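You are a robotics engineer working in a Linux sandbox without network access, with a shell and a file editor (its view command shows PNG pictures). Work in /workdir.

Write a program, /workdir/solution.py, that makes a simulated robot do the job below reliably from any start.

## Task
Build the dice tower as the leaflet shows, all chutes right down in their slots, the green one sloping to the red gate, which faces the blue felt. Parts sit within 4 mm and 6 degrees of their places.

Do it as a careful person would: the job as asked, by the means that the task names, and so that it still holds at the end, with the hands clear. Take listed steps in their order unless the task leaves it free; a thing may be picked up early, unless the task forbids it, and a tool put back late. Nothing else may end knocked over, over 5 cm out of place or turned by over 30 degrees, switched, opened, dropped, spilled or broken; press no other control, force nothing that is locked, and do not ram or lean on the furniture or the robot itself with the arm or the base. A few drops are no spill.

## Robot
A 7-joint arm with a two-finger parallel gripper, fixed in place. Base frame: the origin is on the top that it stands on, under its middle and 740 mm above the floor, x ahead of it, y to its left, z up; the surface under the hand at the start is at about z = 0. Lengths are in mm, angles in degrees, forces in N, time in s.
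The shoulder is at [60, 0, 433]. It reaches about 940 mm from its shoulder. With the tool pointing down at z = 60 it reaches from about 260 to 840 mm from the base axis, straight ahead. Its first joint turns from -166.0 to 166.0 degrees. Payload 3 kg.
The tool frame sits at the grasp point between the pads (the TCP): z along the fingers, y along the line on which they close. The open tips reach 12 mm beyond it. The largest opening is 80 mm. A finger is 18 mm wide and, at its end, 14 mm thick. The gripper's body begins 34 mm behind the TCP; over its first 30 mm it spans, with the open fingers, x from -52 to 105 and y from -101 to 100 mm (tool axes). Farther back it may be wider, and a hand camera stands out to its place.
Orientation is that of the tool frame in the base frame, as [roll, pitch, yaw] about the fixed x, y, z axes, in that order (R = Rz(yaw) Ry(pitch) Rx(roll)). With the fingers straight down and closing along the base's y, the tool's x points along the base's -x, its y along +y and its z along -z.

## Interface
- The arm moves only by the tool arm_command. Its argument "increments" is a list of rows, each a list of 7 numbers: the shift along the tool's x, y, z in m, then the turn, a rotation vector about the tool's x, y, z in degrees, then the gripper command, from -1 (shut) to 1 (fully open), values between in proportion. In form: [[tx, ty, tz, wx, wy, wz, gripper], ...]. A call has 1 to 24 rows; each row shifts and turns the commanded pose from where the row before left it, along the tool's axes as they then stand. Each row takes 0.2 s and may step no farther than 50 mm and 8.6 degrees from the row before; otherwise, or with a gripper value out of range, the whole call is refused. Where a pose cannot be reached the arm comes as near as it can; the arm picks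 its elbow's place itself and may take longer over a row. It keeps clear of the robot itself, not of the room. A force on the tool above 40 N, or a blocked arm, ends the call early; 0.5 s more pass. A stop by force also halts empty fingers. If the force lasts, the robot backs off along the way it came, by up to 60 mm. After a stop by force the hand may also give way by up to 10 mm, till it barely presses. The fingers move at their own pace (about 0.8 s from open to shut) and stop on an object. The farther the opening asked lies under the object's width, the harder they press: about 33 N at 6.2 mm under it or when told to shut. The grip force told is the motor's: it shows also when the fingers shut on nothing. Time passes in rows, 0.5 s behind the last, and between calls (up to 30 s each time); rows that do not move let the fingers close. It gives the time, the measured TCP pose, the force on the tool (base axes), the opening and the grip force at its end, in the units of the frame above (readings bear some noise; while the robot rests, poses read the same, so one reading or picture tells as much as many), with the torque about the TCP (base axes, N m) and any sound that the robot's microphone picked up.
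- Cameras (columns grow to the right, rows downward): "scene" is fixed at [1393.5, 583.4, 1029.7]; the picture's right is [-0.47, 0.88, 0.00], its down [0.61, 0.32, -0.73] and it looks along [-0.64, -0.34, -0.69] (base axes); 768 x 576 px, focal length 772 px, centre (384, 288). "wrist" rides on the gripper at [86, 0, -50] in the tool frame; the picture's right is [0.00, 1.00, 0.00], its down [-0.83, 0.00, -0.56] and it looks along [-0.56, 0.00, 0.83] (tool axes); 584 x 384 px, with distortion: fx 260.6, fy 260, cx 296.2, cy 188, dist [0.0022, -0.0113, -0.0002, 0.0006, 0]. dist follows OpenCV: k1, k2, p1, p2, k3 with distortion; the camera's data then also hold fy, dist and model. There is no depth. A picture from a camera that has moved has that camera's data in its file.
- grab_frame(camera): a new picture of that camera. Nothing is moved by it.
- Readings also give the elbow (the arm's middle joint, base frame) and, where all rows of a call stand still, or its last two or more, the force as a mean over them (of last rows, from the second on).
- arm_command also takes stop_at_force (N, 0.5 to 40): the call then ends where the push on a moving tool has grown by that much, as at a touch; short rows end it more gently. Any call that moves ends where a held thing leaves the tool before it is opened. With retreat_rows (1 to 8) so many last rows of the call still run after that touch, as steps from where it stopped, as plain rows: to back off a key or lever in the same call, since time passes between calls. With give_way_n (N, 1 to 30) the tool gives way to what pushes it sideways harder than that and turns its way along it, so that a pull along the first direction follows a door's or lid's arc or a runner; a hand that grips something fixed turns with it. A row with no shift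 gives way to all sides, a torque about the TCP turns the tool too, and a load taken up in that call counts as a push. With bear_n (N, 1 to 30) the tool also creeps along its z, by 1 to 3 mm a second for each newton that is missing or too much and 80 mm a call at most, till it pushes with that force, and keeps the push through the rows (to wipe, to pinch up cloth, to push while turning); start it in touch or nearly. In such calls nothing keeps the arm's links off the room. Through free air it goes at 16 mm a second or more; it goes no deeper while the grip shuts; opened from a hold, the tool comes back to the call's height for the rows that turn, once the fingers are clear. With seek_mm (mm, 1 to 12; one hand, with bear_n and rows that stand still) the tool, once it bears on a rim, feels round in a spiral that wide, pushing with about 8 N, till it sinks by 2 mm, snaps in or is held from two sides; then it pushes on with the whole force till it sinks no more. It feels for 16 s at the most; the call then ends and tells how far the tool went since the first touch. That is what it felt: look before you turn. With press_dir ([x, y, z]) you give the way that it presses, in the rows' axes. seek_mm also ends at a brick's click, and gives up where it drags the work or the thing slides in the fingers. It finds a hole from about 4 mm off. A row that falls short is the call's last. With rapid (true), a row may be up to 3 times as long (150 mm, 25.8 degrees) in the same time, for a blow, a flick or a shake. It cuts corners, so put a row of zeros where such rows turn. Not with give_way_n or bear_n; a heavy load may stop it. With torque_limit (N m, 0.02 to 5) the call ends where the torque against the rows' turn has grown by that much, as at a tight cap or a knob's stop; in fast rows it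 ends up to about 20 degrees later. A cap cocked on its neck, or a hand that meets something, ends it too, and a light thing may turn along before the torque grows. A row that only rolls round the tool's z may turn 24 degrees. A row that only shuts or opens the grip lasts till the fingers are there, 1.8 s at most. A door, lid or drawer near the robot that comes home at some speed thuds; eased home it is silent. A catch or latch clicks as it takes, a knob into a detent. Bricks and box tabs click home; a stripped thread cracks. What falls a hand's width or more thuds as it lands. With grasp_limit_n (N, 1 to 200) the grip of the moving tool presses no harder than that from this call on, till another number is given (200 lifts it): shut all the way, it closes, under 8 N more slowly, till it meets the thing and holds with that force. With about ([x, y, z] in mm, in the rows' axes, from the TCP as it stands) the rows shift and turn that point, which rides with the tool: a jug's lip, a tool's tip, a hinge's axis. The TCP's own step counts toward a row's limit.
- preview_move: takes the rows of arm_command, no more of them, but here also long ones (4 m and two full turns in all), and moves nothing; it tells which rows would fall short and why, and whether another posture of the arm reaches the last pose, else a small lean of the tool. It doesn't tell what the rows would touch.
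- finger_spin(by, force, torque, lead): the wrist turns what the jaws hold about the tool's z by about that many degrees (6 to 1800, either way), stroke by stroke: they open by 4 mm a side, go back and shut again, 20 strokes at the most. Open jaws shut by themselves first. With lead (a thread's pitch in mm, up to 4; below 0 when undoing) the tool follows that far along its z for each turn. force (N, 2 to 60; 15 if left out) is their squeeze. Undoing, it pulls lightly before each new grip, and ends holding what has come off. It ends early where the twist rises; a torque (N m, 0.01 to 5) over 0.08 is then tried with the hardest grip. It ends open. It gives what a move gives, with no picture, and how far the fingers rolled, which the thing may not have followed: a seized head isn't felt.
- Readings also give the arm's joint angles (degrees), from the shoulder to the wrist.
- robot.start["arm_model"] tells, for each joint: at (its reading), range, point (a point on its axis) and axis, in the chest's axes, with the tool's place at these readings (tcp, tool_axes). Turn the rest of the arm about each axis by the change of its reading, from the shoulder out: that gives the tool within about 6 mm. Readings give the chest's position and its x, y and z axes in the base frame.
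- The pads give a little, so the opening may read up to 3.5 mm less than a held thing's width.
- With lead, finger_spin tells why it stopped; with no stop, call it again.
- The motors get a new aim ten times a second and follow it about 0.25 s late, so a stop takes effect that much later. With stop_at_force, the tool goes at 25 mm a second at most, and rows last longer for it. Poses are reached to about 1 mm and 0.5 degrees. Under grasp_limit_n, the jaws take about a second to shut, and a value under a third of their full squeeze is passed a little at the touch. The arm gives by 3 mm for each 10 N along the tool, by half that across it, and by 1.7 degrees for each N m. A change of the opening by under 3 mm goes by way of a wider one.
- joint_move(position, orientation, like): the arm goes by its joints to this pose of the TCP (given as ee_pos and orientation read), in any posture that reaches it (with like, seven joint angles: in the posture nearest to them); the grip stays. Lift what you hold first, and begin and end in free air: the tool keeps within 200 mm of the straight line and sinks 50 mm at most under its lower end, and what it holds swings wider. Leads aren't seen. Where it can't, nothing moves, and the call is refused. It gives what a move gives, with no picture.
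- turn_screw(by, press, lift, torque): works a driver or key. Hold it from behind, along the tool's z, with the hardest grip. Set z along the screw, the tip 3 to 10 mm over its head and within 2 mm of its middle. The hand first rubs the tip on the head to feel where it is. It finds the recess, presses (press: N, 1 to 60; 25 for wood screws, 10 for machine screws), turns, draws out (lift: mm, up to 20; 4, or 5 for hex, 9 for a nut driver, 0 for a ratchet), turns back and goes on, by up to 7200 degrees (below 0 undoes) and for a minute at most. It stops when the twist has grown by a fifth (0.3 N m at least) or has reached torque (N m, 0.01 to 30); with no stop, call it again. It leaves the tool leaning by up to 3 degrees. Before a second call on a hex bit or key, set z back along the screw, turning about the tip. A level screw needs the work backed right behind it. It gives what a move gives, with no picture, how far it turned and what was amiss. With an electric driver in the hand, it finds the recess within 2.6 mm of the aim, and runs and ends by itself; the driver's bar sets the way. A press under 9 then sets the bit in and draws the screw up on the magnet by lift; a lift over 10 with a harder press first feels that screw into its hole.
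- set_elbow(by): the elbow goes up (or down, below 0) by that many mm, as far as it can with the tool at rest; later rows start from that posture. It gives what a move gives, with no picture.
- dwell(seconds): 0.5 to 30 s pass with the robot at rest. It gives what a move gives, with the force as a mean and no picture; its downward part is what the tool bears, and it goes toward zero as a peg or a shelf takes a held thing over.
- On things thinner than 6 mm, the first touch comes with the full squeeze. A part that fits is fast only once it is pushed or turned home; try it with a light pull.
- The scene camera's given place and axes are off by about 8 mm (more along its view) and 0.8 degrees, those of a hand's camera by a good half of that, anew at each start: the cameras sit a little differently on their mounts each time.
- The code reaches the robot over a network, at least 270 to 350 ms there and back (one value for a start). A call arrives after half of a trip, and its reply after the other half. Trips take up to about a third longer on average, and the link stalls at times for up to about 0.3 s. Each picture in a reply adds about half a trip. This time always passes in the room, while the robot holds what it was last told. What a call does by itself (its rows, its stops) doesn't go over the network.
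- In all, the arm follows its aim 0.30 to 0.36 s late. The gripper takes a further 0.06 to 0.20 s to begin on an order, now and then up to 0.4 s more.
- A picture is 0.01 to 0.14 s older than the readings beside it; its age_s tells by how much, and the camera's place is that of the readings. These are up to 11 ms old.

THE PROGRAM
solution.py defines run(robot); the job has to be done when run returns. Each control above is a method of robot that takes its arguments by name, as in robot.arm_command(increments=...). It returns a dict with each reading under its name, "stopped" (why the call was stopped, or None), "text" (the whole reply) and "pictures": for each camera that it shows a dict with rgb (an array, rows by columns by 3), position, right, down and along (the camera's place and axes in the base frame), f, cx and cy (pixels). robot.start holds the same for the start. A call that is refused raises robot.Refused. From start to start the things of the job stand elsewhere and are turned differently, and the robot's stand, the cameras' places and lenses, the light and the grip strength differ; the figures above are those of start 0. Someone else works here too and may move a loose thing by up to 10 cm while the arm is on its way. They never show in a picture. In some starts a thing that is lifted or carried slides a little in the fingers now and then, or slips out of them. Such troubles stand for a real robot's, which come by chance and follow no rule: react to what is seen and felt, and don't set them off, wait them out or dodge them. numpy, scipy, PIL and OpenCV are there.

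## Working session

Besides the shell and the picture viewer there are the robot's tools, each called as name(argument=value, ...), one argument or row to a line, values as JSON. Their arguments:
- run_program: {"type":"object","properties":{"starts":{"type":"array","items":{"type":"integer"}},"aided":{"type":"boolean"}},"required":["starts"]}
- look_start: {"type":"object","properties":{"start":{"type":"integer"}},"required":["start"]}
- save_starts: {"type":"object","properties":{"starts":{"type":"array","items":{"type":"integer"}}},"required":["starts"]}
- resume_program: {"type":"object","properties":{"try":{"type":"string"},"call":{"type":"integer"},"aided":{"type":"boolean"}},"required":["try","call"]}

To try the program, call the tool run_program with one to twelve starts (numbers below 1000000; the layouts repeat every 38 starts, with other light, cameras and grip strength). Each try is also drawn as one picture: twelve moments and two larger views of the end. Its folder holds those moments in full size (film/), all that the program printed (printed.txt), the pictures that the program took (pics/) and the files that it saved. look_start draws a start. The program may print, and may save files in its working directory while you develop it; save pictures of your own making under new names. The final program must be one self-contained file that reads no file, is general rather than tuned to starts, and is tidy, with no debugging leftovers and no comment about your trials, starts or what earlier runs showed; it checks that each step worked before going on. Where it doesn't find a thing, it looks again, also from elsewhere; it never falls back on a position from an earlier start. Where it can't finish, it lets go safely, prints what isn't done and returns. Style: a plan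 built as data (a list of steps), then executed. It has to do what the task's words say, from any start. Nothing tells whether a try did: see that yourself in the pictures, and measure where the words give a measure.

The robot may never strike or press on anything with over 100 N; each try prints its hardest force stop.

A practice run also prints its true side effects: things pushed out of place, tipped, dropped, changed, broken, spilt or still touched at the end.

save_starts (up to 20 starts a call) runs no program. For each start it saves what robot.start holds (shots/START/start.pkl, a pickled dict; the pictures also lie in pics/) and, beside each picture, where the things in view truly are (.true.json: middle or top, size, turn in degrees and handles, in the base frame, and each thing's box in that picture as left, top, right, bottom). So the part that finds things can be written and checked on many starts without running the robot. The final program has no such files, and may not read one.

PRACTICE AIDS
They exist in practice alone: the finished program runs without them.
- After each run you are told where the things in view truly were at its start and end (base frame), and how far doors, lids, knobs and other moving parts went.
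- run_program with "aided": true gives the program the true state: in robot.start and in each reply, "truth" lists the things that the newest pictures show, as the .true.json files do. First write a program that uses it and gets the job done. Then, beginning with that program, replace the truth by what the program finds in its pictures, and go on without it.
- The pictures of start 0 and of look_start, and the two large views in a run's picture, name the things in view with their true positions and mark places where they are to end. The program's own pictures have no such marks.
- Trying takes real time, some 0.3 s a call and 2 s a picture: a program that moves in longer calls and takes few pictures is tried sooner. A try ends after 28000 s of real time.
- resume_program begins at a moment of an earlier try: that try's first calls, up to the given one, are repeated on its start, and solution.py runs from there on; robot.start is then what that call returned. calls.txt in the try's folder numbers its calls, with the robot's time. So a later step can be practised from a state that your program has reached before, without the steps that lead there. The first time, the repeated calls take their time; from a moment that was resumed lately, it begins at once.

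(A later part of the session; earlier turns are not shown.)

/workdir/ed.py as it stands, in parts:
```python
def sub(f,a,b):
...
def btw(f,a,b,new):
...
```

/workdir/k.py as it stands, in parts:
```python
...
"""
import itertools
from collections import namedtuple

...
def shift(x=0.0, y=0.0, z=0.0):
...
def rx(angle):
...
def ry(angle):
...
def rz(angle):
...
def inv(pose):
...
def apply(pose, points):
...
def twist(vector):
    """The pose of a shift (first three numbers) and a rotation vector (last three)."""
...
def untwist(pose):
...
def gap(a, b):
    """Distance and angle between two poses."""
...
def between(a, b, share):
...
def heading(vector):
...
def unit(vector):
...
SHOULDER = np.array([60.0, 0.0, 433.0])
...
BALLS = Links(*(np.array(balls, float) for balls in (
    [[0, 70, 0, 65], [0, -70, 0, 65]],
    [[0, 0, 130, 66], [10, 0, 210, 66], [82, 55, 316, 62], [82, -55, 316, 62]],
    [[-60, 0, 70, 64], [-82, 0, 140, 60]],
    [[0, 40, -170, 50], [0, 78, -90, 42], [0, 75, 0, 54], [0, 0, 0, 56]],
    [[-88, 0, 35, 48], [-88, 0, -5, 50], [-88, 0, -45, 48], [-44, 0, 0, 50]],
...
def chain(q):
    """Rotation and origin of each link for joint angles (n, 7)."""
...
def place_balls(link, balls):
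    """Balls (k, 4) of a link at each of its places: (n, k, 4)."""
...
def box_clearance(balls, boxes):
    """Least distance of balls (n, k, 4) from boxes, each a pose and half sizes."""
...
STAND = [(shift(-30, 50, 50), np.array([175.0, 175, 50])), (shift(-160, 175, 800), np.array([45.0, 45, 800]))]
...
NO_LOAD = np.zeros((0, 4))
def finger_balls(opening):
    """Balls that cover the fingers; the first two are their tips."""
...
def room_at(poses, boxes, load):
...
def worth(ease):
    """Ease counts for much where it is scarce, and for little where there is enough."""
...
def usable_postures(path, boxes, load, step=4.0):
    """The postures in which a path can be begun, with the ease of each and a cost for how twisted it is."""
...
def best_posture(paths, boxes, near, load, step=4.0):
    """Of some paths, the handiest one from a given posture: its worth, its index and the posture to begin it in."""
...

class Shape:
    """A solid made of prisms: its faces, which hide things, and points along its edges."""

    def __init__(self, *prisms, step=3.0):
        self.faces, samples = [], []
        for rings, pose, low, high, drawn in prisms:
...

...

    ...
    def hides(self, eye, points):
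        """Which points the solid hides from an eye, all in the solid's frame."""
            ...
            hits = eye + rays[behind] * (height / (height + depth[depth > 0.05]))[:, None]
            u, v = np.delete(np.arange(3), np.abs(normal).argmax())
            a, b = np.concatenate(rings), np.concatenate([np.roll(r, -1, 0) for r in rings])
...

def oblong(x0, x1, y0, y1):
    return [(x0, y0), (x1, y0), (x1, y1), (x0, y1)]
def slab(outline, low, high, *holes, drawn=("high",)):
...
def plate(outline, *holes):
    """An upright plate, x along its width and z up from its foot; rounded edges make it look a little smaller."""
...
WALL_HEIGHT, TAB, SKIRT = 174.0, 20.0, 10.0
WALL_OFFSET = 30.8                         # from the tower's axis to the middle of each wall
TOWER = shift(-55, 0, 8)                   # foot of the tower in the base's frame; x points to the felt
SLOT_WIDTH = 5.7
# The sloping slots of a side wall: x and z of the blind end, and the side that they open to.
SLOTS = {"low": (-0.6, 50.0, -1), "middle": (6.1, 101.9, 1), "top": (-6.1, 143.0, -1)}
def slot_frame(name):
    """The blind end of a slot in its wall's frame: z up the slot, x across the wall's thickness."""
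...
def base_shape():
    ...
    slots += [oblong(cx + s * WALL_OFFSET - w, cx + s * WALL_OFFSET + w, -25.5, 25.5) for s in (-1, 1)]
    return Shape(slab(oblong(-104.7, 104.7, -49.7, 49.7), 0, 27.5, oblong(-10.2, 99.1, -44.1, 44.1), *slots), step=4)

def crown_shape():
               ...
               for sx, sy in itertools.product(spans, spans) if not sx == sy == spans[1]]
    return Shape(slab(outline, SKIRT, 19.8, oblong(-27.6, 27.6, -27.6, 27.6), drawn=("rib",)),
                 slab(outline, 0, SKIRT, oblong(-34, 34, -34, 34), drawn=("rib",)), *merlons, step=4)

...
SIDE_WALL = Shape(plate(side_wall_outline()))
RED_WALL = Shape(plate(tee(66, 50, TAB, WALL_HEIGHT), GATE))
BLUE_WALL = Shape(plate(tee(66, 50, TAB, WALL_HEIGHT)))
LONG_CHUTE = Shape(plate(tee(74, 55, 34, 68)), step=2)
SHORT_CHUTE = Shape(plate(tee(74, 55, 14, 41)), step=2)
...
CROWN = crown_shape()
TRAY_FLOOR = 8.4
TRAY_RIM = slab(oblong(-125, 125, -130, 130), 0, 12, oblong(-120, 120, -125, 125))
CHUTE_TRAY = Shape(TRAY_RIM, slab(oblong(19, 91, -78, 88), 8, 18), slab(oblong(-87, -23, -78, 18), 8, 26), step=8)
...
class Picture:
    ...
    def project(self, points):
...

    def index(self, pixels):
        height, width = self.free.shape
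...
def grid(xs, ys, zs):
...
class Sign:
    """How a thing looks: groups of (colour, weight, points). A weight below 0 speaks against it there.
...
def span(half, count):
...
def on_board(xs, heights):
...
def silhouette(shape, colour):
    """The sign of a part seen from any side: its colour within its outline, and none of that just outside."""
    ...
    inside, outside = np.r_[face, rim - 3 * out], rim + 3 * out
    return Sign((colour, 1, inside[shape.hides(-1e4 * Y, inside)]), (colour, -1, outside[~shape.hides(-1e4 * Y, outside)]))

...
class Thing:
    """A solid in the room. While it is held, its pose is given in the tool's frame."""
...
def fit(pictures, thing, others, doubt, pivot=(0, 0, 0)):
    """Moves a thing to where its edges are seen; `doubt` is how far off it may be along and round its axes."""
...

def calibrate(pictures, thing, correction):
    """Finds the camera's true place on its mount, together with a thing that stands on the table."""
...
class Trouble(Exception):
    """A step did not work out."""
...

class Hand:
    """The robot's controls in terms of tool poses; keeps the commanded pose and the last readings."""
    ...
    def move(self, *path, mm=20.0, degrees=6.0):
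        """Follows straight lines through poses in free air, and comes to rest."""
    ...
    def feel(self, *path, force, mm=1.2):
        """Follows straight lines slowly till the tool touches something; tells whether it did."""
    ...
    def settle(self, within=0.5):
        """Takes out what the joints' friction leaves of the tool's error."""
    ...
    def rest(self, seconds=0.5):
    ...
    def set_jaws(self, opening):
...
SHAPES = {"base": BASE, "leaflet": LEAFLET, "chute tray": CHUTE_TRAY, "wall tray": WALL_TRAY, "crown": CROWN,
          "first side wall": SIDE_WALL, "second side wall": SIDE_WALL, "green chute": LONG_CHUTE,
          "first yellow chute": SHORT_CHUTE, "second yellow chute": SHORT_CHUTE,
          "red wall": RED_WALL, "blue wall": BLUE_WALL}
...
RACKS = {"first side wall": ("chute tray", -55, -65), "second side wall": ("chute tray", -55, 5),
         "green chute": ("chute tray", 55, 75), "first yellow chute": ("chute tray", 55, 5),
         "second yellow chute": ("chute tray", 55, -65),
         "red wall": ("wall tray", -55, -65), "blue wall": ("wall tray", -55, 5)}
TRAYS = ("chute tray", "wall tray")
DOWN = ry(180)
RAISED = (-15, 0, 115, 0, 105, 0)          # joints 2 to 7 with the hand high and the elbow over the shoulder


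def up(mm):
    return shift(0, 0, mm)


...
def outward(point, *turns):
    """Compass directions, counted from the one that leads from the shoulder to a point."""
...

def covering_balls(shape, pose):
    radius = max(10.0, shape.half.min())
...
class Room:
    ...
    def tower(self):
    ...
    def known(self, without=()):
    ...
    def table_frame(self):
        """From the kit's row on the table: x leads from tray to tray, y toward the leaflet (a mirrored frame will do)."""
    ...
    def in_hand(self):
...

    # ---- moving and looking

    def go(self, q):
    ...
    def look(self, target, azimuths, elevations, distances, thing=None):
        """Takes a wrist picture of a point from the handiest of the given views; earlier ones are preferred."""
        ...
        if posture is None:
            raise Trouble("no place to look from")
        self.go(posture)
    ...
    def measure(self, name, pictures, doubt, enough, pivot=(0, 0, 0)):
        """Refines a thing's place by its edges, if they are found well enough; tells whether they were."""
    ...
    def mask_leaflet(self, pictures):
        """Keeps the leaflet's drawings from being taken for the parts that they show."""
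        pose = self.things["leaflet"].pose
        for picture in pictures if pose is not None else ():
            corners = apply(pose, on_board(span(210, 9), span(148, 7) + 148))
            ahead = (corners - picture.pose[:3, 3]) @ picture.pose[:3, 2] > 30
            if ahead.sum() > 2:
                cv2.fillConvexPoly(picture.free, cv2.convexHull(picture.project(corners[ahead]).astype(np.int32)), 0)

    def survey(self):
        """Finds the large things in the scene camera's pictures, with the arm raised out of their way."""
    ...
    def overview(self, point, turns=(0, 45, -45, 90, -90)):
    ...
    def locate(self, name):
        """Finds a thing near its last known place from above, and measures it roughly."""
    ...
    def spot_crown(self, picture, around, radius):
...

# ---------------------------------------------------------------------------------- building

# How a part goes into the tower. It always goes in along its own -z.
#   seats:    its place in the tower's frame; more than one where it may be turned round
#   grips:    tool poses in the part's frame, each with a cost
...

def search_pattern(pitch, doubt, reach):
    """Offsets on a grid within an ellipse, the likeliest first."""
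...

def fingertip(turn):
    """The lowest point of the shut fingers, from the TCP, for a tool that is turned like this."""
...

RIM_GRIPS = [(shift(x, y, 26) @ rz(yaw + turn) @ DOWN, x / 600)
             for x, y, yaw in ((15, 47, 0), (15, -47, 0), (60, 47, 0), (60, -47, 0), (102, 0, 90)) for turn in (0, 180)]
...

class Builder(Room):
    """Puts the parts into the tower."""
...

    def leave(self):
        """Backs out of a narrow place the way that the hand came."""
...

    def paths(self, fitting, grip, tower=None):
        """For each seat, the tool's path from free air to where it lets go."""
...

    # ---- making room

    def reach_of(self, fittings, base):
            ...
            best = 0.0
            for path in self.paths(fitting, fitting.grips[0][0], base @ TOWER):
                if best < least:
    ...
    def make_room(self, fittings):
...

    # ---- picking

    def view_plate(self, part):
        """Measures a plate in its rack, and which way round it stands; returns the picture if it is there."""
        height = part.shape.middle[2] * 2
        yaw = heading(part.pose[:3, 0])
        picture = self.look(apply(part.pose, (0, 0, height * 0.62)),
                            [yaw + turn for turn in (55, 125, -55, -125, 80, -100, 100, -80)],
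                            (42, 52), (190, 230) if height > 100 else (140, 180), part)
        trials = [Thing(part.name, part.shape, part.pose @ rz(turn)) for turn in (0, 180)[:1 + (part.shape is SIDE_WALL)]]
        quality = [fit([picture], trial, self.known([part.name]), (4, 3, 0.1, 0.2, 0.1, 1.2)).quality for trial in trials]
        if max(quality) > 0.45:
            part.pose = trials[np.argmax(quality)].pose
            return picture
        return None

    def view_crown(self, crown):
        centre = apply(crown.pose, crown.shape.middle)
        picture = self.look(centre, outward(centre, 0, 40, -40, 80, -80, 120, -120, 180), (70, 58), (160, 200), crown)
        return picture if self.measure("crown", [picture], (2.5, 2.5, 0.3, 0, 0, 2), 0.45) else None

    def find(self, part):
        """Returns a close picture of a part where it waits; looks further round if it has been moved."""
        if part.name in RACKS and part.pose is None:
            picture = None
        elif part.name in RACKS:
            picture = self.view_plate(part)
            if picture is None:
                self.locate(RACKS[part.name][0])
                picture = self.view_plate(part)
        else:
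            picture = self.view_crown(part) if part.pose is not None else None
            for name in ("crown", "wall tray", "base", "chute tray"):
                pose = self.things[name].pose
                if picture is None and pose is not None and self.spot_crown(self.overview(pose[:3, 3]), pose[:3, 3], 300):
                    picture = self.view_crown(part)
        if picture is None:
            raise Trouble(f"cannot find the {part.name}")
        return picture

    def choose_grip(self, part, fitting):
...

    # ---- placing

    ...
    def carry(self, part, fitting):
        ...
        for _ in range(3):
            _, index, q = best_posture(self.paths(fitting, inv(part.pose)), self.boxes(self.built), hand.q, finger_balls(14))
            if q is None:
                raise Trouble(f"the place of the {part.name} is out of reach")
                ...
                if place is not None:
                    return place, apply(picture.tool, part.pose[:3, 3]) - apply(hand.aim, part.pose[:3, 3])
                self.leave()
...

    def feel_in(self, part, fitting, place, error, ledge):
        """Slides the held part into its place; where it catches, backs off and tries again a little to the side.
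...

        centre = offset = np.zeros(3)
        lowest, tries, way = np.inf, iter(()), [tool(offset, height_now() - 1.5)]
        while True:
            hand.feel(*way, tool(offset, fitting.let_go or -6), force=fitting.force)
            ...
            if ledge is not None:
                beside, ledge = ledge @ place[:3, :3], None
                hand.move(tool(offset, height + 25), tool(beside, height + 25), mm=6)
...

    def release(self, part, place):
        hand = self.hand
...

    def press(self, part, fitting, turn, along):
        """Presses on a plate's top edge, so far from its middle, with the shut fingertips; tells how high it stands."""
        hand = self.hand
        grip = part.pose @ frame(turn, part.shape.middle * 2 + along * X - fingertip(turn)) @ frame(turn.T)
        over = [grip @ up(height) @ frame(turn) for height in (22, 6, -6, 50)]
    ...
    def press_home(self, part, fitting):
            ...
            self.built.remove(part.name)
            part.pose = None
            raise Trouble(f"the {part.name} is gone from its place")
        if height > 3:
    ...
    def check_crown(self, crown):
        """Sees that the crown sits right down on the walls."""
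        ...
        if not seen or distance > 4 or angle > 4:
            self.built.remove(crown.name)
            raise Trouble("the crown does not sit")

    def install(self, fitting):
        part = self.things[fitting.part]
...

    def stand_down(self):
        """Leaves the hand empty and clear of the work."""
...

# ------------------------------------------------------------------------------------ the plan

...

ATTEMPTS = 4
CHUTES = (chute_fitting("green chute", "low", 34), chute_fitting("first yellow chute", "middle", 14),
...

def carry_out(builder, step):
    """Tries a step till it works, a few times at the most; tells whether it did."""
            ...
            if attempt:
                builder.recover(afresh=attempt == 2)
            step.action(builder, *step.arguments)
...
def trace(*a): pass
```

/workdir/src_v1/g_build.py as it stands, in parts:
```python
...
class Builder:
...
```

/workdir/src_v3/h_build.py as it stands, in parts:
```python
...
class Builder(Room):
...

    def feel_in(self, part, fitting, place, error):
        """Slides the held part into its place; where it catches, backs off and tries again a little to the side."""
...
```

```bash
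cd /workdir; sleep 45; tail -n 6 /tmp/bash_jobs.1000/52b6de211aa1/stdout; head -n 2 /tmp/bash_jobs.1000/52b6de211aa1/stdout; cp -r src src_v5; cat > e9.py <<'E'
from ed import sub,btw
import os
# ---- shapes
sub('d','''class Shape:
    """A solid made of prisms''','''def encloses(rings, points):
    """Which points (n, 2) lie within the first of some polygons and in none of the others."""
    a, b = np.concatenate(rings), np.concatenate([np.roll(ring, -1, 0) for ring in rings])
    u, v = points[:, :1], points[:, 1:]
    slope = (b[:, 0] - a[:, 0]) / np.where(a[:, 1] == b[:, 1], 1, b[:, 1] - a[:, 1])
    return (((a[:, 1] > v) != (b[:, 1] > v)) & (u < a[:, 0] + (v - a[:, 1]) * slope)).sum(1) % 2 == 1


class Shape:
    """A solid made of prisms''')
sub('d','self.faces, samples = [], []','self.prisms, self.faces, samples = prisms, [], []')
btw('d','            u, v = np.delete(np.arange(3)','def oblong','''            plane = np.delete(np.arange(3), np.abs(normal).argmax())
            hidden[behind] |= encloses([ring[:, plane] for ring in rings], hits[:, plane])
        return hidden

    def contains(self, points):
        inside = np.zeros(len(points), bool)
        near = np.flatnonzero((np.abs(points - self.middle) <= self.half).all(1))
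        for rings, pose, low, high, _ in self.prisms if len(near) else ():
            local = apply(inv(pose), points[near])
            inside[near] |= (local[:, 2] >= low) & (local[:, 2] <= high) & encloses(rings, local[:, :2])
        return inside


''')
sub('d','''    return Shape(slab(oblong(-104.7, 104.7, -49.7, 49.7), 0, 27.5, oblong(-10.2, 99.1, -44.1, 44.1), *slots), step=4)''',
'''    return Shape(slab(oblong(-104.7, 104.7, -49.7, 49.7), 0, 27.5, FELT, *slots), slab(FELT, 0, 10, drawn=()), step=4)''')
sub('d','''SLOT_WIDTH = 5.7
''','''FELT = oblong(-10.2, 99.1, -44.1, 44.1)
SLOT_WIDTH = 5.7
''')
sub('d','''oblong(-27.6, 27.6, -27.6, 27.6), drawn=("rib",)),''','''oblong(-27.6, 27.6, -27.6, 27.6), drawn=("low", "rib")),''')
sub('d','''oblong(-34, 34, -34, 34), drawn=("rib",)),''','''oblong(-34, 34, -34, 34), drawn=("low", "rib")),''')
btw('d','TRAY_RIM = ','BOARD =','''TRAY = (slab(oblong(-125, 125, -130, 130), 0, 12, oblong(-120, 120, -125, 125)),
        slab(oblong(-120, 120, -125, 125), 0, TRAY_FLOOR, drawn=()))
CHUTE_TRAY = Shape(*TRAY, slab(oblong(19, 91, -78, 88), 8, 18), slab(oblong(-87, -23, -78, 18), 8, 26), step=8)
WALL_TRAY = Shape(*TRAY, slab(oblong(-92, -18, -78, 18), 8, 26), step=8)
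''')
sub('e','''    return Sign((colour, 1, inside[shape.hides(-1e4 * Y, inside)]), (colour, -1, outside[~shape.hides(-1e4 * Y, outside)]))''',
'''    return Sign((colour, 1, inside[shape.contains(inside)]), (colour, -1, outside[~shape.contains(outside)]))''')
sub('e','''    def index(self, pixels):''','''    def block(self, points):
        """Leaves the area that some points span out of all searches."""
        ahead = points[(points - self.pose[:3, 3]) @ self.pose[:3, 2] > 30]
        if len(ahead) > 2:
            cv2.fillConvexPoly(self.free, cv2.convexHull(self.project(ahead).astype(np.int32)), 0)

    def index(self, pixels):''')
sub('e','''def calibrate(pictures, thing, correction):''','''def best_fit(pictures, thing, poses, others, doubts, pivot=(0, 0, 0)):
    """Fits a thing from each of some poses, once for each doubt; gives the best pose reached and its quality."""
    results = []
    for pose in poses:
        trial = Thing(thing.name, thing.shape, pose, thing.held)
        quality = [fit(pictures, trial, others, doubt, pivot).quality for doubt in doubts][-1]
        results.append((trial.pose, quality))
    return max(results, key=lambda result: result[1])


def calibrate(pictures, thing, correction):''')
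sub('f','''class Hand:''','''class OutOfReach(Trouble):
    """There is no posture for what was asked."""


class Hand:''')
# ---- room
sub('g','''TRAYS = ("chute tray", "wall tray")
''','''TRAYS = ("chute tray", "wall tray")
PAINT = {SIDE_WALL: "sand", LONG_CHUTE: "green", SHORT_CHUTE: "yellow", RED_WALL: "red", BLUE_WALL: "blue", CROWN: "stone"}
''')
sub('g','raise Trouble("no place to look from")','raise OutOfReach("no place to look from")')
sub('g','''    # ---- moving and looking
''','''    def is_clear(self, points, without):
        """Whether some points all lie above the table and outside the things on it."""
        return points[:, 2].min() > 0 and not any(thing.shape.contains(apply(inv(thing.pose), points)).any()
                                                  for thing in self.known([without]))

    # ---- moving and looking
''')
btw('g','        for picture in pictures if pose is not None else ():','    def survey','''        for picture in pictures if pose is not None else ():
            picture.block(apply(pose, on_board(span(210, 9), span(148, 7) + 148)))

''')
sub('g','''def covering_balls''','''def lying(shape):
    """The ways in which a part can lie on the table, with its top toward x."""
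    return [ry(90) @ rz(turn) for turn in ((90, -90, 0, 180) if shape is CROWN else (90, -90))]


def covering_balls''')
open('/workdir/src/g_room.py','a').write('''    # ---- finding a part that has gone astray

    def seek_in(self, part, views, around, radius):
        """Takes such of some views as the arm can reach; if they show the part, notes its rough pose and returns them."""
        pictures = []
        for turns, elevations, distances in views:
            with contextlib.suppress(OutOfReach):
                pictures.append(self.look(around, outward(around, *turns), elevations, distances))
        if len(pictures) < 2:
            return None
        alike = [apply(other.pose, other.shape.points) for other in self.known([part.name]) if other.shape is part.shape]
        if part.shape is BLUE_WALL:
            alike.append(apply(self.things["base"].pose, np.c_[FELT, np.full(4, 10)]))
        searched = [copy.copy(picture) for picture in pictures]
        for picture in searched:
            picture.free = picture.free.copy()
            for points in alike:
                picture.block(points)
        self.mask_leaflet(searched)
        pose, quality = silhouette(part.shape, PAINT[part.shape]).seek(searched, around, radius,
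                                                                      lying(part.shape) + [np.eye(4), DOWN])
        trace("seek", part.name, quality, pose is not None and apply(pose, part.shape.middle))
        if quality < 0.6:
            return None
        part.pose = pose
        return pictures

    def inspect(self, part):
        """Measures from close by how a part lies; returns the pictures, or None and forgets its pose if it isn't there."""
        middle = part.shape.middle
        pictures = self.seek_in(part, CLOSE_VIEWS, apply(part.pose, middle), 90)
        if pictures:
            turned = [part.pose @ shift(*middle) @ turn @ shift(*-middle) for turn in (rx(0), rx(180), ry(180), rz(180))]
            part.pose, quality = best_fit(pictures, part, turned, self.known([part.name]), ([2.5] * 6, [1] * 6), middle)
            trace("inspect", quality, apply(part.pose, middle), part.pose[2, :3])
            if quality > 0.52:
                return pictures
        part.pose = None
        return None

    def seek(self, part, last_seen):
        """Finds a part wherever and however it lies: round the place where it was last seen, then all over the table."""
        pictures = self.inspect(part) if part.pose is not None else None
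        for around in [last_seen] + [self.things[name].pose[:3, 3] for name in ("base", *TRAYS, "leaflet")]:
            if not pictures and self.seek_in(part, WIDE_VIEWS, around * [1, 1, 0], 320):
                pictures = self.inspect(part)
        if not pictures:
            raise Trouble(f"cannot find the {part.name}")
        return pictures

''')
sub('g','''

def up(mm):''','''# Sets of views, each a choice of turns from the outward direction, of elevations and of distances.
WIDE_VIEWS = [((0, 25, -25), (75, 62, 50, 40), (400, 470, 340)), ((90, -90, 60, -60, 120, -120), (60, 50, 40), (400, 470, 340))]
CLOSE_VIEWS = [((0, 25, -25), (85, 72, 55, 40), (200, 250, 310)), ((80, 110, 50), (55, 65, 42), (200, 250, 310)),
               ((-80, -110, -50), (55, 65, 42), (200, 250, 310))]


def up(mm):''')
sub('a','import itertools\n','import contextlib\nimport copy\nimport itertools\n')

old=open('/workdir/src/h_build.py').read()
def cut(a,b): i=old.index(a); return old[i:old.index(b,i) if b else None]
os.remove('/workdir/src/h_build.py')
open('/workdir/src/h_grips.py','w').write('''
# ------------------------------------------------------------------------- grips and fittings

# A way to hold a part: the tool's pose in the part's frame, the pose that the tool comes from,
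# the width between the pads, and how awkward it is.
Grip = namedtuple("Grip", "pose hover width cost")

# How a part goes into its place. Into a slot it always goes along its own -z.
#   seats:    the poses that it may end in
#   grips:    the ways to hold it
#   approach: offsets from the seat that lead up to it
#   force:    the push that counts as a touch
#   in_tower: whether seats and offsets are given in the tower's frame, rather than the robot's
#   mouth:    the least height over the seat at which it can catch; 0 where it only has to be set down
#   play:     sideways offsets to try in turn where it catches: well outside the mouth, and at it
#   ledge:    an offset at which it stands beside its slot at the mouth's height, or None
#   let_go:   how far short of the seat the fingers have to let go of it
#   guides:   parts of the tower that it has to pass through or over
Fitting = namedtuple("Fitting", "part seats grips approach force in_tower mouth play ledge let_go guides",
                     defaults=(False, 0.0, (), None, 0.0, ()))

SIDE_WALLS = ("first side wall", "second side wall")
END_WALLS = ("red wall", "blue wall")
HOVER = 45.0


'''+cut('def search_pattern','def fingertip')+'''WALL_PLAY = (search_pattern(1.2, (2.4, 0.9), (14.5, 2.7)),) * 2
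CHUTE_PLAY = search_pattern(1.0, (4, 0.7), (9, 1.3)), search_pattern(1.0, (0.5, 2), (1.3, 3.2))
CROWN_PLAY = (search_pattern(2.0, (9, 9), (5, 5)),) * 2


def fingertip(turn):
    """The lowest point of the shut fingers in the tool's frame, for a tool that is turned like this."""
    lean = turn[2, 0]
    return np.array([-9 * np.sign(lean) * (abs(lean) > 0.1), 0, 12])


def jaws_for(grip):
    return min(80, grip.width + 9) if grip.width > 20 else 34


def finger_points(opening, path):
    """Points that fill the room which the fingers sweep along a straight path of the tool."""
    one = np.concatenate([grid(span(9, 5), opening / 2 + max(0, -z - 8) * 0.5 + np.linspace(0, 14, 4), z)
                          for z in (12, 8, 3, -2, -7, -13, -20, -28)])
    return np.concatenate([apply(between(*path, share), np.r_[one, one * [1, -1, 1]])
                           for share in (0, 0.3, 0.55, 0.75, 0.9, 1)])


def from_above(pose, width, cost):
    return Grip(pose, up(HOVER) @ pose, width, cost)


def edge_grips(part, depth, steepest):
    """Grips on a plate's top edge, upright or tilted in its plane, with the fingertips so far down as the palm allows."""
    shape, grips = SHAPES[part], []
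    for tilt, turn in itertools.product(sorted(range(-steepest, steepest + 1, 10), key=abs), (0, 180)):
        pose = rz(turn) @ ry(tilt) @ DOWN
        sunk = min(depth + apply(pose, fingertip(pose))[2], (28 - shape.half[0] * abs(pose[2, 0])) / abs(pose[2, 2]))
        grips.append(from_above(up(shape.middle[2] * 2 - sunk) @ pose, 5, abs(tilt) / 100))
    return grips


def pinches(shape):
    """Where the fingers can hold a part: frames whose y is the closing line, each with the width along that."""
    if shape is CROWN:
        return [(rz(side) @ shift(x, 33.2, 17), 11) for side in (0, 90, 180, 270) for x in (0, -15, 15)]
    found = {}
    points = grid(span(shape.half[0] - 16, 3), 0, shape.middle[2] * np.array([0.12, 0.66, 1.16, 1.68]))
    for point, (index, turn) in itertools.product(points, enumerate((rx(0), rz(90), rx(90)))):
        line = point + np.arange(-180, 180, 0.25)[:, None] * turn[:3, 1]
        line = line[shape.contains(line)]
        if len(line) and np.linalg.norm(line[-1] - line[0]) < 76:
            middle = (line[0] + line[-1]) / 2
            found[(index, *middle.round())] = shift(*middle) @ turn, np.linalg.norm(line[-1] - line[0]) + 0.7
    return list(found.values())


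def any_grips(shape, pose):
    """All grips from above on a part that lies at a pose: deep ones, and such with the very tips, for a flat plate."""
    grips, body = [], [(shift(*shape.middle), shape.half)]
    for (pinch, width), turn, roll in itertools.product(pinches(shape), (0, 180), range(0, 360, 15)):
        tool = pinch @ rz(turn) @ ry(roll)
        lean = pose @ tool
        if lean[2, 2] > -0.45 or abs(lean[2, 1]) > 0.75:
            continue
        cost = np.linalg.norm(pinch[:3, 3] - shape.middle) / 400
        pads = [(4 * Z, cost), (fingertip(lean) + 3 * unit(lean[2, :3] * [1, 0, 1]), cost + 0.1)]
        for pad, cost in pads[:1 + (width > 20)]:
            at = tool @ shift(*-pad)
            grip = Grip(at, at @ up(-HOVER), width, cost)
            if (box_clearance(place_balls((at[None, :3, :3], at[None, :3, 3]), BALLS.tool), body)[0] > 3
                    and not shape.contains(finger_points(jaws_for(grip), (grip.hover, at))).any()):
                grips.append(grip)
    return sorted(grips, key=lambda grip: grip.cost)


def wall_fitting(part, side, let_go=0.0):
    """A wall on the side of the tower that faces so many degrees from the felt; end walls come in from the side."""
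    out, is_end = rz(side)[:3, 0], part in END_WALLS
    seats = [shift(*out * WALL_OFFSET) @ rz(turn) for turn in ((90, -90) if is_end else (0,))]
    grips = edge_grips(part, 7 + let_go if let_go else 36, 30 if is_end else 40)
    approach = [out * 25 * is_end + Z * (TAB + 30), Z * (TAB + 22), Z * (TAB + 5)]
    return Fitting(part, seats, grips, approach, 7, True, TAB + 0.3, WALL_PLAY, out * 8, let_go)


def chute_fitting(part, slot, nose):
    depth = (28 - SLOTS[slot][2] * SLOTS[slot][0]) * np.sqrt(2) + SLOT_WIDTH / 2
    seats = [up(1.3) @ slot_frame(slot) @ rz(turn) @ up(-nose) for turn in (0, 180)]
    grips = edge_grips(part, 25, 20 if slot == "top" else 0)
    approach = [seats[0][:3, 2] * (nose + depth + out) for out in (50, 22, 6)]
    return Fitting(part, seats, grips, approach, 4, True, depth - 10, CHUTE_PLAY, guides=SIDE_WALLS)


def crown_fitting():
    seats = [up(WALL_HEIGHT - SKIRT) @ rz(turn) for turn in (0, 90, 180, 270)]
    grips = [from_above(up(height) @ rz(side) @ shift(0, 33.2) @ rz(turn) @ ry(tilt) @ DOWN, 11,
                        abs(tilt) / 150 + (height > 20) / 10)
             for height, tilts in ((19.5, (0, 15, -15, 30, -30)), (25.5, (15, -15, 30, -30, 42, -42)))
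             for tilt in tilts for side in (0, 90, 180, 270) for turn in (0, 180)]
    approach = [Z * (SKIRT + height) for height in (35, 20, 6)]
    return Fitting("crown", seats, grips, approach, 5, True, SKIRT - 1, CROWN_PLAY, guides=SIDE_WALLS + END_WALLS)


FITTINGS = {fitting.part: fitting for fitting in (
    wall_fitting("first side wall", 90), wall_fitting("second side wall", -90),
    chute_fitting("green chute", "low", 34), chute_fitting("first yellow chute", "middle", 14),
    chute_fitting("second yellow chute", "top", 14),
    wall_fitting("red wall", 0), wall_fitting("blue wall", 180, let_go=13), crown_fitting())}

''')
open('/workdir/src/i_handle.py','w').write('''
# ------------------------------------------------------------------------------ handling parts


class Handler(Room):
    """Takes parts and sets them down."""

    def __init__(self, robot):
        super().__init__(robot)
        self.way_out = []
        self.tried = []         # the grips taken so far, each with the part's name
        self.slots = {}         # the rack slots that plates were taken from
        self.astray = {}        # the parts that do not stand ready, each with the place where it was last seen

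'''+cut('    def leave(self)','    def paths')+'''    def site(self, fitting):
        return self.tower if fitting.in_tower else np.eye(4)

    def paths(self, fitting, grip, site=None):
        """For each seat, the tool's path from free air to where it lets go."""
        site = self.site(fitting) if site is None else site
        return [[site @ shift(*offset) @ seat @ grip for offset in fitting.approach]
                + [site @ seat @ up(fitting.let_go) @ grip] for seat in fitting.seats]

    def surroundings(self, part, fitting):
        """What has to keep clear when a part is placed: the boxes, and the balls of the fingers."""
        if fitting.grips is FITTINGS[part.name].grips:
            return self.boxes([part.name, *self.built]), finger_balls(14)
        return self.boxes([part.name]), NO_LOAD

    # ---- taking

    def approaches(self, part, pose, grip):
        """The postures from which a grip can be taken on a part at a pose, as usable_postures gives them."""
        path, opening = [pose @ grip.hover, pose @ grip.pose], jaws_for(grip)
        if not self.is_clear(finger_points(opening + 1, path) + 2.7 * Z, part.name):
            return np.zeros((0, 7)), np.zeros(0), np.zeros(0)
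        return usable_postures(path, self.boxes([part.name]), finger_balls(opening)[2:])

    def choose_grip(self, part, fitting):
        """The grip, and the posture before it, that suit both picking and placing and keep the carry short; or None."""
        best, choice, (boxes, fingers) = -np.inf, None, self.surroundings(part, fitting)
        for grip in fitting.grips:
            cost = grip.cost + 0.2 * sum(name == part.name and sum(gap(pose, grip.pose)) < 14 for name, pose in self.tried)
            if worth(1.0) - cost < best:
                continue
            picks, pick_ease, pick_strain = self.approaches(part, part.pose, grip)
            for path in self.paths(fitting, grip.pose):
                if not len(picks) or worth(pick_ease.max()) - cost < best or room_at(path, boxes, fingers) < 0:
                    continue
                if not (len(fingers) or self.is_clear(finger_points(grip.width - 2, path[-2:]) + 2.7 * Z, part.name)):
                    continue
                places, place_ease, place_strain = usable_postures(path, boxes, fingers, step=6.0)
                value = (worth(np.minimum(pick_ease[:, None], place_ease)) - cost - (pick_strain[:, None] + place_strain) / 2
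                         - np.linalg.norm(picks[:, None] - places, axis=2) / 900
                         - np.linalg.norm(picks - self.hand.q, axis=1)[:, None] / 4000).max(1, initial=-np.inf)
                if value.max() > best:
                    best, choice = value.max(), (grip, picks[value.argmax()])
        if choice:
            trace("grip", part.name, untwist(choice[0].pose @ DOWN), choice[0].width, best, choice[1])
        return choice

    def take(self, part, grip, q, pictures):
        """Grips a part and lifts it; a last picture on the way refines what the given ones have shown."""
        hand = self.hand
        self.tried.append((part.name, grip.pose))
        self.go(q)
        hand.set_jaws(jaws_for(grip))
        pictures = [*pictures, self.picture()]
        doubt = [0.5] * 6 if part.name in self.astray else (0.7, 0.7, 0.1, 0.2, 0.1, 0.5)
        if not (self.measure(part.name, pictures[-1:], doubt, 0.4) and self.measure(part.name, pictures, doubt, 0.4)):
            raise Trouble(f"the {part.name} has moved")
        hover, at = part.pose @ grip.hover, part.pose @ grip.pose
        self.way_out = [hover]
        hand.move(between(hover, at, 0.42), mm=10)
        if not hand.feel(at, force=5, mm=1.5 if part.name in self.astray else 3):
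            hand.settle()
        elif hand.pose[2, 3] < at[2, 3] + 3.5:
            trace("touched", (hand.pose - at)[:3, 3])
            hand.move(up(0.5) @ hand.aim)
        else:
            raise Trouble(f"the fingers met something at the {part.name}")
        hand.set_jaws(0)
        trace("closed", hand.opening)
        if abs(hand.opening - grip.width) > 2.5 + grip.width / 30:
            hand.set_jaws(jaws_for(grip))
            raise Trouble(f"the fingers missed the {part.name}")
        slip = untwist(inv(self.picture().tool) @ at)
        trace("in hand", slip)
        if part.name in self.racked:
            self.racked.remove(part.name)
            self.slots[part.name] = part.pose
        part.pose, part.held = twist(slip * [1, 0, 1, 0, 1, 0]) @ inv(grip.pose), True
        self.way_out = [up(HOVER) @ hand.aim]
        if hand.feel(up(22) @ hand.aim, force=15, mm=4):
            raise Trouble(f"the {part.name} is stuck")
        self.leave()
        self.check_hold(part, self.picture())

    def check_hold(self, part, picture):
        """Makes sure that a part is still held, and measures how it lies in the fingers unless it is seen edge-on."""
        if self.hand.opening < 2:
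            raise Trouble(f"the {part.name} has slipped out")
        tool = inv(part.pose)
        if self.hand.opening < 8 or self.measure(part.name, [picture], (1, 1, 1, 0.5, 0.5, 0.5), 0.6, tool[:3, 3]):
            return
        sagged = [shift(*picture.tool[2, :3] * -sag) @ part.pose for sag in range(-12, 22, 4)]
        doubt = np.r_[1.5, 1.5, 1.5, 1 + 2 * np.abs(tool[:3, 1])]
        pose, quality = best_fit([picture], part, sagged, [], [doubt], tool[:3, 3])
        if quality > 0.53:
            part.pose = pose

    # ---- setting down

    def hand_error(self, part, picture):
        """How far the held part is from where the hand was told to have it."""
        return apply(picture.tool, part.pose[:3, 3]) - apply(self.hand.aim, part.pose[:3, 3])

'''+cut('    def feel_in','    def release').replace('place, error, ledge):','place, error):').replace('''        centre = offset = np.zeros(3)
''','''        centre = offset = np.zeros(3)
        ledge = fitting.ledge
''').replace('beside, ledge = ledge @ place[:3, :3], None','beside, ledge = self.tower[:3, :3] @ ledge @ place[:3, :3], None')+'''    def release(self, part, place, way_out):
        self.hand.set_jaws(self.hand.opening + 10)
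        part.pose, part.held = place, False
        self.way_out = [way_out]

    def free_places(self, part, stances, turns):
        """Poses in which a part would rest on a clear spot of the table or of a tray, the handiest first."""
        table, boxes = self.table_frame(), self.boxes([part.name, *TRAYS]) + STAND
        length = apply(inv(table), self.things[TRAYS[1]].pose[:3, 3])[0]
        spots = apply(table, grid(np.arange(-90, length + 91, 45), np.arange(-90, 181, 45), 0))
        for spot in sorted(spots, key=lambda spot: abs(np.hypot(*(spot - SHOULDER)[:2]) - 470)):
            for (index, stance), turn in itertools.product(enumerate(stances), turns):
                half = np.abs(stance[:3, :3]) @ part.shape.half
                ground = shift(*spot[:2], self.ground(spot)) @ rz(heading(SHOULDER - spot) + turn)
                area = apply(ground, grid(*(span(size + 12, int(size / 2) + 8) for size in half[:2]), 2))
                if (apply(inv(table), area)[:, 1].min() > -130 and self.is_clear(area, part.name)
                        and box_clearance(np.pad(area, ((0, 0), (0, 1)))[None], boxes)[0] > 0):
                    yield index, ground @ up(half[2]) @ stance @ shift(*-part.shape.middle)

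    def resting(self, part, stances, turns, next_grips):
        """A fitting for free places, at which one of the next grips (a list for each stance) can be taken with ease."""
        seats = (pose for index, pose in self.free_places(part, stances, turns)
                 if any(self.approaches(part, pose, grip)[1].max(initial=0) > 0.4 for grip in next_grips[index]))
        return Fitting(part.name, list(itertools.islice(seats, 32)), (), [Z * HOVER, Z * 14], 3)

    def berths(self, part, tower_too):
        """Fittings for the places where a part may be set down: the tower, a rack, upright, and at last lying."""
        fitting, is_wall = FITTINGS[part.name], part.name in SIDE_WALLS + END_WALLS
        if is_wall and tower_too:
            yield fitting._replace(grips=(), let_go=0.0)
        slots = [slot @ rz(turn) for name, slot in self.slots.items() for turn in (0, 180)
                 if RACKS[name][:2] == RACKS.get(part.name, ())[:2]]
        depth = 17.6 if is_wall else 9.6
        yield Fitting(part.name, slots, (), [Z * HOVER, Z * (depth + 8)], 4, False, depth, WALL_PLAY)
        if not is_wall:
            yield self.resting(part, [np.eye(4)], range(0, 360, 45), [fitting.grips[:8]])
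        stances = lying(part.shape)
        uprighting = [[grip for grip in any_grips(part.shape, stance) if grip.pose[2, 2] < -0.45] for stance in stances]
        yield self.resting(part, stances, (0, 45, -45, 90, -90), uprighting)

    def put_down(self, part, berths):
        """Sets the held part down at the first of some berths that the arm can reach with it."""
        hand = self.hand
        for berth in berths:
            boxes, fingers = self.surroundings(part, berth)
            _, index, q = best_posture(self.paths(berth, inv(part.pose)), boxes, hand.q, fingers)
            if q is not None:
                break
        else:
            raise OutOfReach(f"there is nowhere to put the {part.name}")
        self.go(q)
        self.check_hold(part, self.picture())
        path, place = self.paths(berth, inv(part.pose))[index], self.site(berth) @ berth.seats[index]
        trace("put down", berth.in_tower, berth.mouth, place[:3, 3], place[2, :3])
        self.way_out = path[-3::-1]
        if hand.feel(*path[:-1], force=5, mm=2.5):
            hand.move(up(4) @ hand.aim)
        if berth.mouth:
            self.feel_in(part, berth, place, self.hand_error(part, self.picture()))
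        elif not hand.feel(up(-10) @ path[-1], force=berth.force, mm=0.8):
            raise Trouble(f"there is nothing under the {part.name}")
        self.release(part, place, hand.aim @ up(-HOVER))
        self.leave()
        self.astray[part.name] = apply(place, part.shape.middle)
        if place[2, 2] > 0.9:
            del self.astray[part.name]
        if berth.in_tower:
            self.built.append(part.name)

    def rescue(self, part):
        """Finds a part that is astray and handles it once, so that it stands ready or is a turn nearer to that."""
        berths = self.berths(part, tower_too=True)
        if not part.held:
            pictures = self.seek(part, self.astray[part.name])
            if part.pose[2, 2] > np.cos(np.radians(2.5)) and self.choose_grip(part, FITTINGS[part.name]):
                del self.astray[part.name]
                return
            grips = any_grips(part.shape, part.pose)
            for berth in berths:
                choice = self.choose_grip(part, berth._replace(grips=grips))
                if choice:
                    break
            else:
                raise OutOfReach(f"there is no grip on the {part.name} as it lies")
            berths = itertools.chain([berth], berths)
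            self.take(part, *choice, pictures)
        self.put_down(part, berths)

''')
b='''
# ---------------------------------------------------------------------------------- building

'''+cut('RIM_GRIPS =','class Builder')+'''class Builder(Handler):
    """Puts the parts into the tower."""

'''+cut('    # ---- making room','    # ---- picking').replace('fitting.grips[0][0]','fitting.grips[0].pose')+'''    # ---- picking

    def view_plate(self, part):
        """Measures a plate where it stands, and which way round; returns the picture if it is there."""
        height = part.shape.middle[2] * 2
        yaw = heading(part.pose[:3, 0])
        picture = self.look(apply(part.pose, (0, 0, height * 0.62)),
                            [yaw + turn for turn in (55, 125, -55, -125, 80, -100, 100, -80)],
                            (42, 52), (190, 230) if height > 100 else (140, 180), part)
        poses = [part.pose @ rz(turn) for turn in (0, 180)[:1 + (part.shape is SIDE_WALL)]]
        pose, quality = best_fit([picture], part, poses, self.known([part.name]), [(4, 3, 0.1, 0.2, 0.1, 1.2)])
        if quality < 0.45:
            return None
        part.pose = pose
        return picture

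    def view_crown(self, crown):
        centre = apply(crown.pose, crown.shape.middle)
        picture = self.look(centre, outward(centre, 0, 40, -40, 80, -80, 120, -120, 180), (70, 58, 45), (160, 200, 260), crown)
        return picture if self.measure("crown", [picture], (2.5, 2.5, 0.3, 0, 0, 2), 0.45) else None

    def find(self, part):
        """Returns a close picture of a part where it waits, or None; looks further round if it has been moved."""
        if part.shape is not CROWN:
            picture = self.view_plate(part)
            if picture is None and part.name in self.racked:
                self.locate(RACKS[part.name][0])
                picture = self.view_plate(part)
            return picture
        picture = self.view_crown(part) if part.pose is not None else None
        for name in ("crown", "wall tray", "base", "chute tray"):
            pose = self.things[name].pose
            if picture is None and pose is not None and self.spot_crown(self.overview(pose[:3, 3]), pose[:3, 3], 300):
                picture = self.view_crown(part)
        return picture

    def pick(self, part, fitting):
        """Takes a part from where it stands ready; if it is not there or cannot be taken, it counts as astray."""
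        picture = None
        with contextlib.suppress(OutOfReach):
            picture = self.find(part)
        choice = picture and self.choose_grip(part, fitting)
        if choice:
            self.take(part, *choice, [picture])
            return
        self.astray[part.name] = (self.tower if part.pose is None else part.pose)[:3, 3]
        self.make_room([fitting])
        raise Trouble(f"the {part.name} does not stand ready")

'''+cut('    # ---- placing','    def feel_in').replace('''            _, index, q = best_posture(self.paths(fitting, inv(part.pose)), self.boxes(self.built), hand.q, finger_balls(14))
''','''            boxes, fingers = self.surroundings(part, fitting)
            _, index, q = best_posture(self.paths(fitting, inv(part.pose)), boxes, hand.q, fingers)
''').replace('apply(picture.tool, part.pose[:3, 3]) - apply(hand.aim, part.pose[:3, 3])','self.hand_error(part, picture)')+cut('    def press(self','    def install').replace('along * X - fingertip(turn))','along * X - turn @ fingertip(turn))').replace('''            part.pose = None
''','''            self.astray[part.name], part.pose = part.pose[:3, 3], None
''').replace('''            self.built.remove(crown.name)
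''','''            self.built.remove(crown.name)
            self.astray[crown.name] = seat[:3, 3]
''')+'''    def install(self, name):
        part, fitting = self.things[name], FITTINGS[name]
        for _ in range(3):
            if name in self.astray:
                self.rescue(part)
        if name in self.astray:
            raise Trouble(f"the {name} cannot be stood up")
        if name not in self.built:
            if not part.held:
                self.pick(part, fitting)
            place, error = self.carry(part, fitting)
            self.feel_in(part, fitting, place, error)
            self.release(part, place, shift(*75 * place[:3, 2]) @ self.hand.aim)
            self.built.append(name)
        if part.shape is CROWN:
            self.check_crown(part)
        else:
            self.press_home(part, fitting)

    # ---- when something has gone wrong

    def recover(self, afresh):
        """Gets the hand into free air and notes a lost part; for a fresh start, a held one is set down."""
        self.hand.rest()
        part = self.in_hand()
        if part and self.hand.opening < 2:
            self.astray[part.name] = apply(self.hand.pose @ part.pose, part.shape.middle)
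            part.pose, part.held = None, False
        self.leave()
        if afresh and self.in_hand():
            self.put_down(part, self.berths(part, tower_too=False))

'''+cut('    def stand_down','# ------------------------------------------------------------------------------------ the plan')
open('/workdir/src/j_build.py','w').write(b.rstrip('\n')+'\n\n')
p='\n'+cut('# ------------------------------------------------------------------------------------ the plan',None)
i=p.index('ATTEMPTS = 4'); j=p.index('def carry_out')
p=p[:i]+'''ATTEMPTS = 7
CHUTES = [FITTINGS[name] for name in ("green chute", "first yellow chute", "second yellow chute")]

PLAN = [
    Step("find the kit", Builder.survey, ()),
    Step("measure the camera's mount", Builder.calibrate_camera, ()),
    Step("set the base to hand", Builder.make_room, (CHUTES,)),
    Step("stand the first side wall", Builder.install, ("first side wall",)),
    Step("stand the second side wall", Builder.install, ("second side wall",)),
    Step("keep the base to hand", Builder.make_room, (CHUTES,)),
    Step("slide in the green chute", Builder.install, ("green chute",)),
    Step("slide in the middle chute", Builder.install, ("first yellow chute",)),
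    Step("slide in the top chute", Builder.install, ("second yellow chute",)),
    Step("stand the red gate wall", Builder.install, ("red wall",)),
    Step("stand the blue wall", Builder.install, ("blue wall",)),
    Step("put on the crown", Builder.install, ("crown",)),
]


'''+p[j:].replace('afresh=attempt == 2','afresh=attempt % 2 == 0')
open('/workdir/src/k_plan.py','w').write(p)
E
python3 e9.py && python3 dev.py && time python3 -c "
import k
for n,s in k.SHAPES.items():
    if s in k.PAINT: print(n,[(p[:3,3].round().tolist(),round(w)) for p,w in k.pinches(s) if w>8], len(k.any_grips(s,k.lying(s)[0])))"
```

```text
38 blue wall fell 116 q 0.80 [-309.7  -63.7   44.4] q2 0.81 [65.2 72.5 72.5 65.2] [ 0.4  0.1 -0. ] tilt 90/90 19s
39 red wall fell 112 q 0.99 [2.1 1.1 5.6] q2 0.98 [70.6 53.  53.2 70.9] [0.6 0.6 0.2] tilt 95/95 24s
40 second yello fell  14 q 0.78 [-3.1 -4.5 14.8] q2 0.93 [68.4 49.5 49.6 69.8] [ 1.  -0.3  0.1] tilt 90/90 19s
41 green chute fell 131 q 0.75 [ 2.6 -0.9  0.1] q2 0.73 [69.1 55.2 55.5 69.3] [-1.1 -0.5 -2.9] tilt 179/180 15s
42 second side  fell 141 q 0.99 [-2.9 -1.8 -0.9] q2 0.97 [74.4 45.2 46.8 52.2] [ 0.1 -0.4 -1.7] tilt 86/87 18s
43 first side w fell  91 q 0.96 [ 0.8 -0.   5.2] q2 0.97 [76.4 46.3 46.1 53.4] [0.8 0.6 0.5] tilt 95/95 18s
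0 blue wall fell   5 q 0.76 [-1.7  4.7 -3.4] q2 0.71 [33.6 34.9 34.9 30.9] [-14.3  -3.5 -23.3] tilt 22/0 17s
1 red wall fell 119 q 0.99 [ 0.  -1.4  4.3] q2 0.99 [79.4 52.3 53.1 79.7] [-0.3 -0.9  0. ] tilt 90/90 15s
crown [([0.0, 33.0, 17.0], 11), ([-15.0, 33.0, 17.0], 11), ([15.0, 33.0, 17.0], 11), ([-33.0, 0.0, 17.0], 11), ([-33.0, -15.0, 17.0], 11), ([-33.0, 15.0, 17.0], 11), ([-0.0, -33.0, 17.0], 11), ([15.0, -33.0, 17.0], 11), ([-15.0, -33.0, 17.0], 11), ([33.0, -0.0, 17.0], 11), ([33.0, 15.0, 17.0], 11), ([33.0, -15.0, 17.0], 11)] 32
first side wall [([-0.0, 0.0, 10.0], 39), ([-0.0, 0.0, 57.0], 55), ([-0.0, 0.0, 101.0], 55), ([-0.0, 0.0, 146.0], 55)] 101
second side wall [([-0.0, 0.0, 10.0], 39), ([-0.0, 0.0, 57.0], 55), ([-0.0, 0.0, 101.0], 55), ([-0.0, 0.0, 146.0], 55)] 101
green chute [([0.0, 0.0, 4.0], 55), ([-21.0, -0.0, 34.0], 67), ([0.0, 0.0, 22.0], 55), ([-0.0, 0.0, 39.0], 73), ([-0.0, 0.0, 57.0], 73), ([0.0, -0.0, 34.0], 67), ([21.0, -0.0, 34.0], 67)] 241
first yellow chute [([0.0, 0.0, 2.0], 55), ([-21.0, 0.0, 20.0], 41), ([0.0, 0.0, 14.0], 55), ([-21.0, -0.0, 21.0], 40), ([-0.0, 0.0, 24.0], 73), ([-0.0, 0.0, 34.0], 73), ([0.0, 0.0, 20.0], 41), ([0.0, -0.0, 21.0], 40), ([21.0, 0.0, 20.0], 41), ([21.0, -0.0, 21.0], 40)] 316
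second yellow chute [([0.0, 0.0, 2.0], 55), ([-21.0, 0.0, 20.0], 41), ([0.0, 0.0, 14.0], 55), ([-21.0, -0.0, 21.0], 40), ([-0.0, 0.0, 24.0], 73), ([-0.0, 0.0, 34.0], 73), ([0.0, 0.0, 20.0], 41), ([0.0, -0.0, 21.0], 40), ([21.0, 0.0, 20.0], 41), ([21.0, -0.0, 21.0], 40)] 316
red wall [([0.0, 0.0, 10.0], 50), ([-0.0, 0.0, 57.0], 65), ([-0.0, 0.0, 101.0], 65), ([-0.0, 0.0, 146.0], 65)] 101
blue wall [([0.0, 0.0, 10.0], 50), ([-0.0, 0.0, 57.0], 65), ([-0.0, 0.0, 101.0], 65), ([-0.0, 0.0, 146.0], 65)] 101
real	0m9.779s
user	0m8.815s
sys	0m0.319s
```

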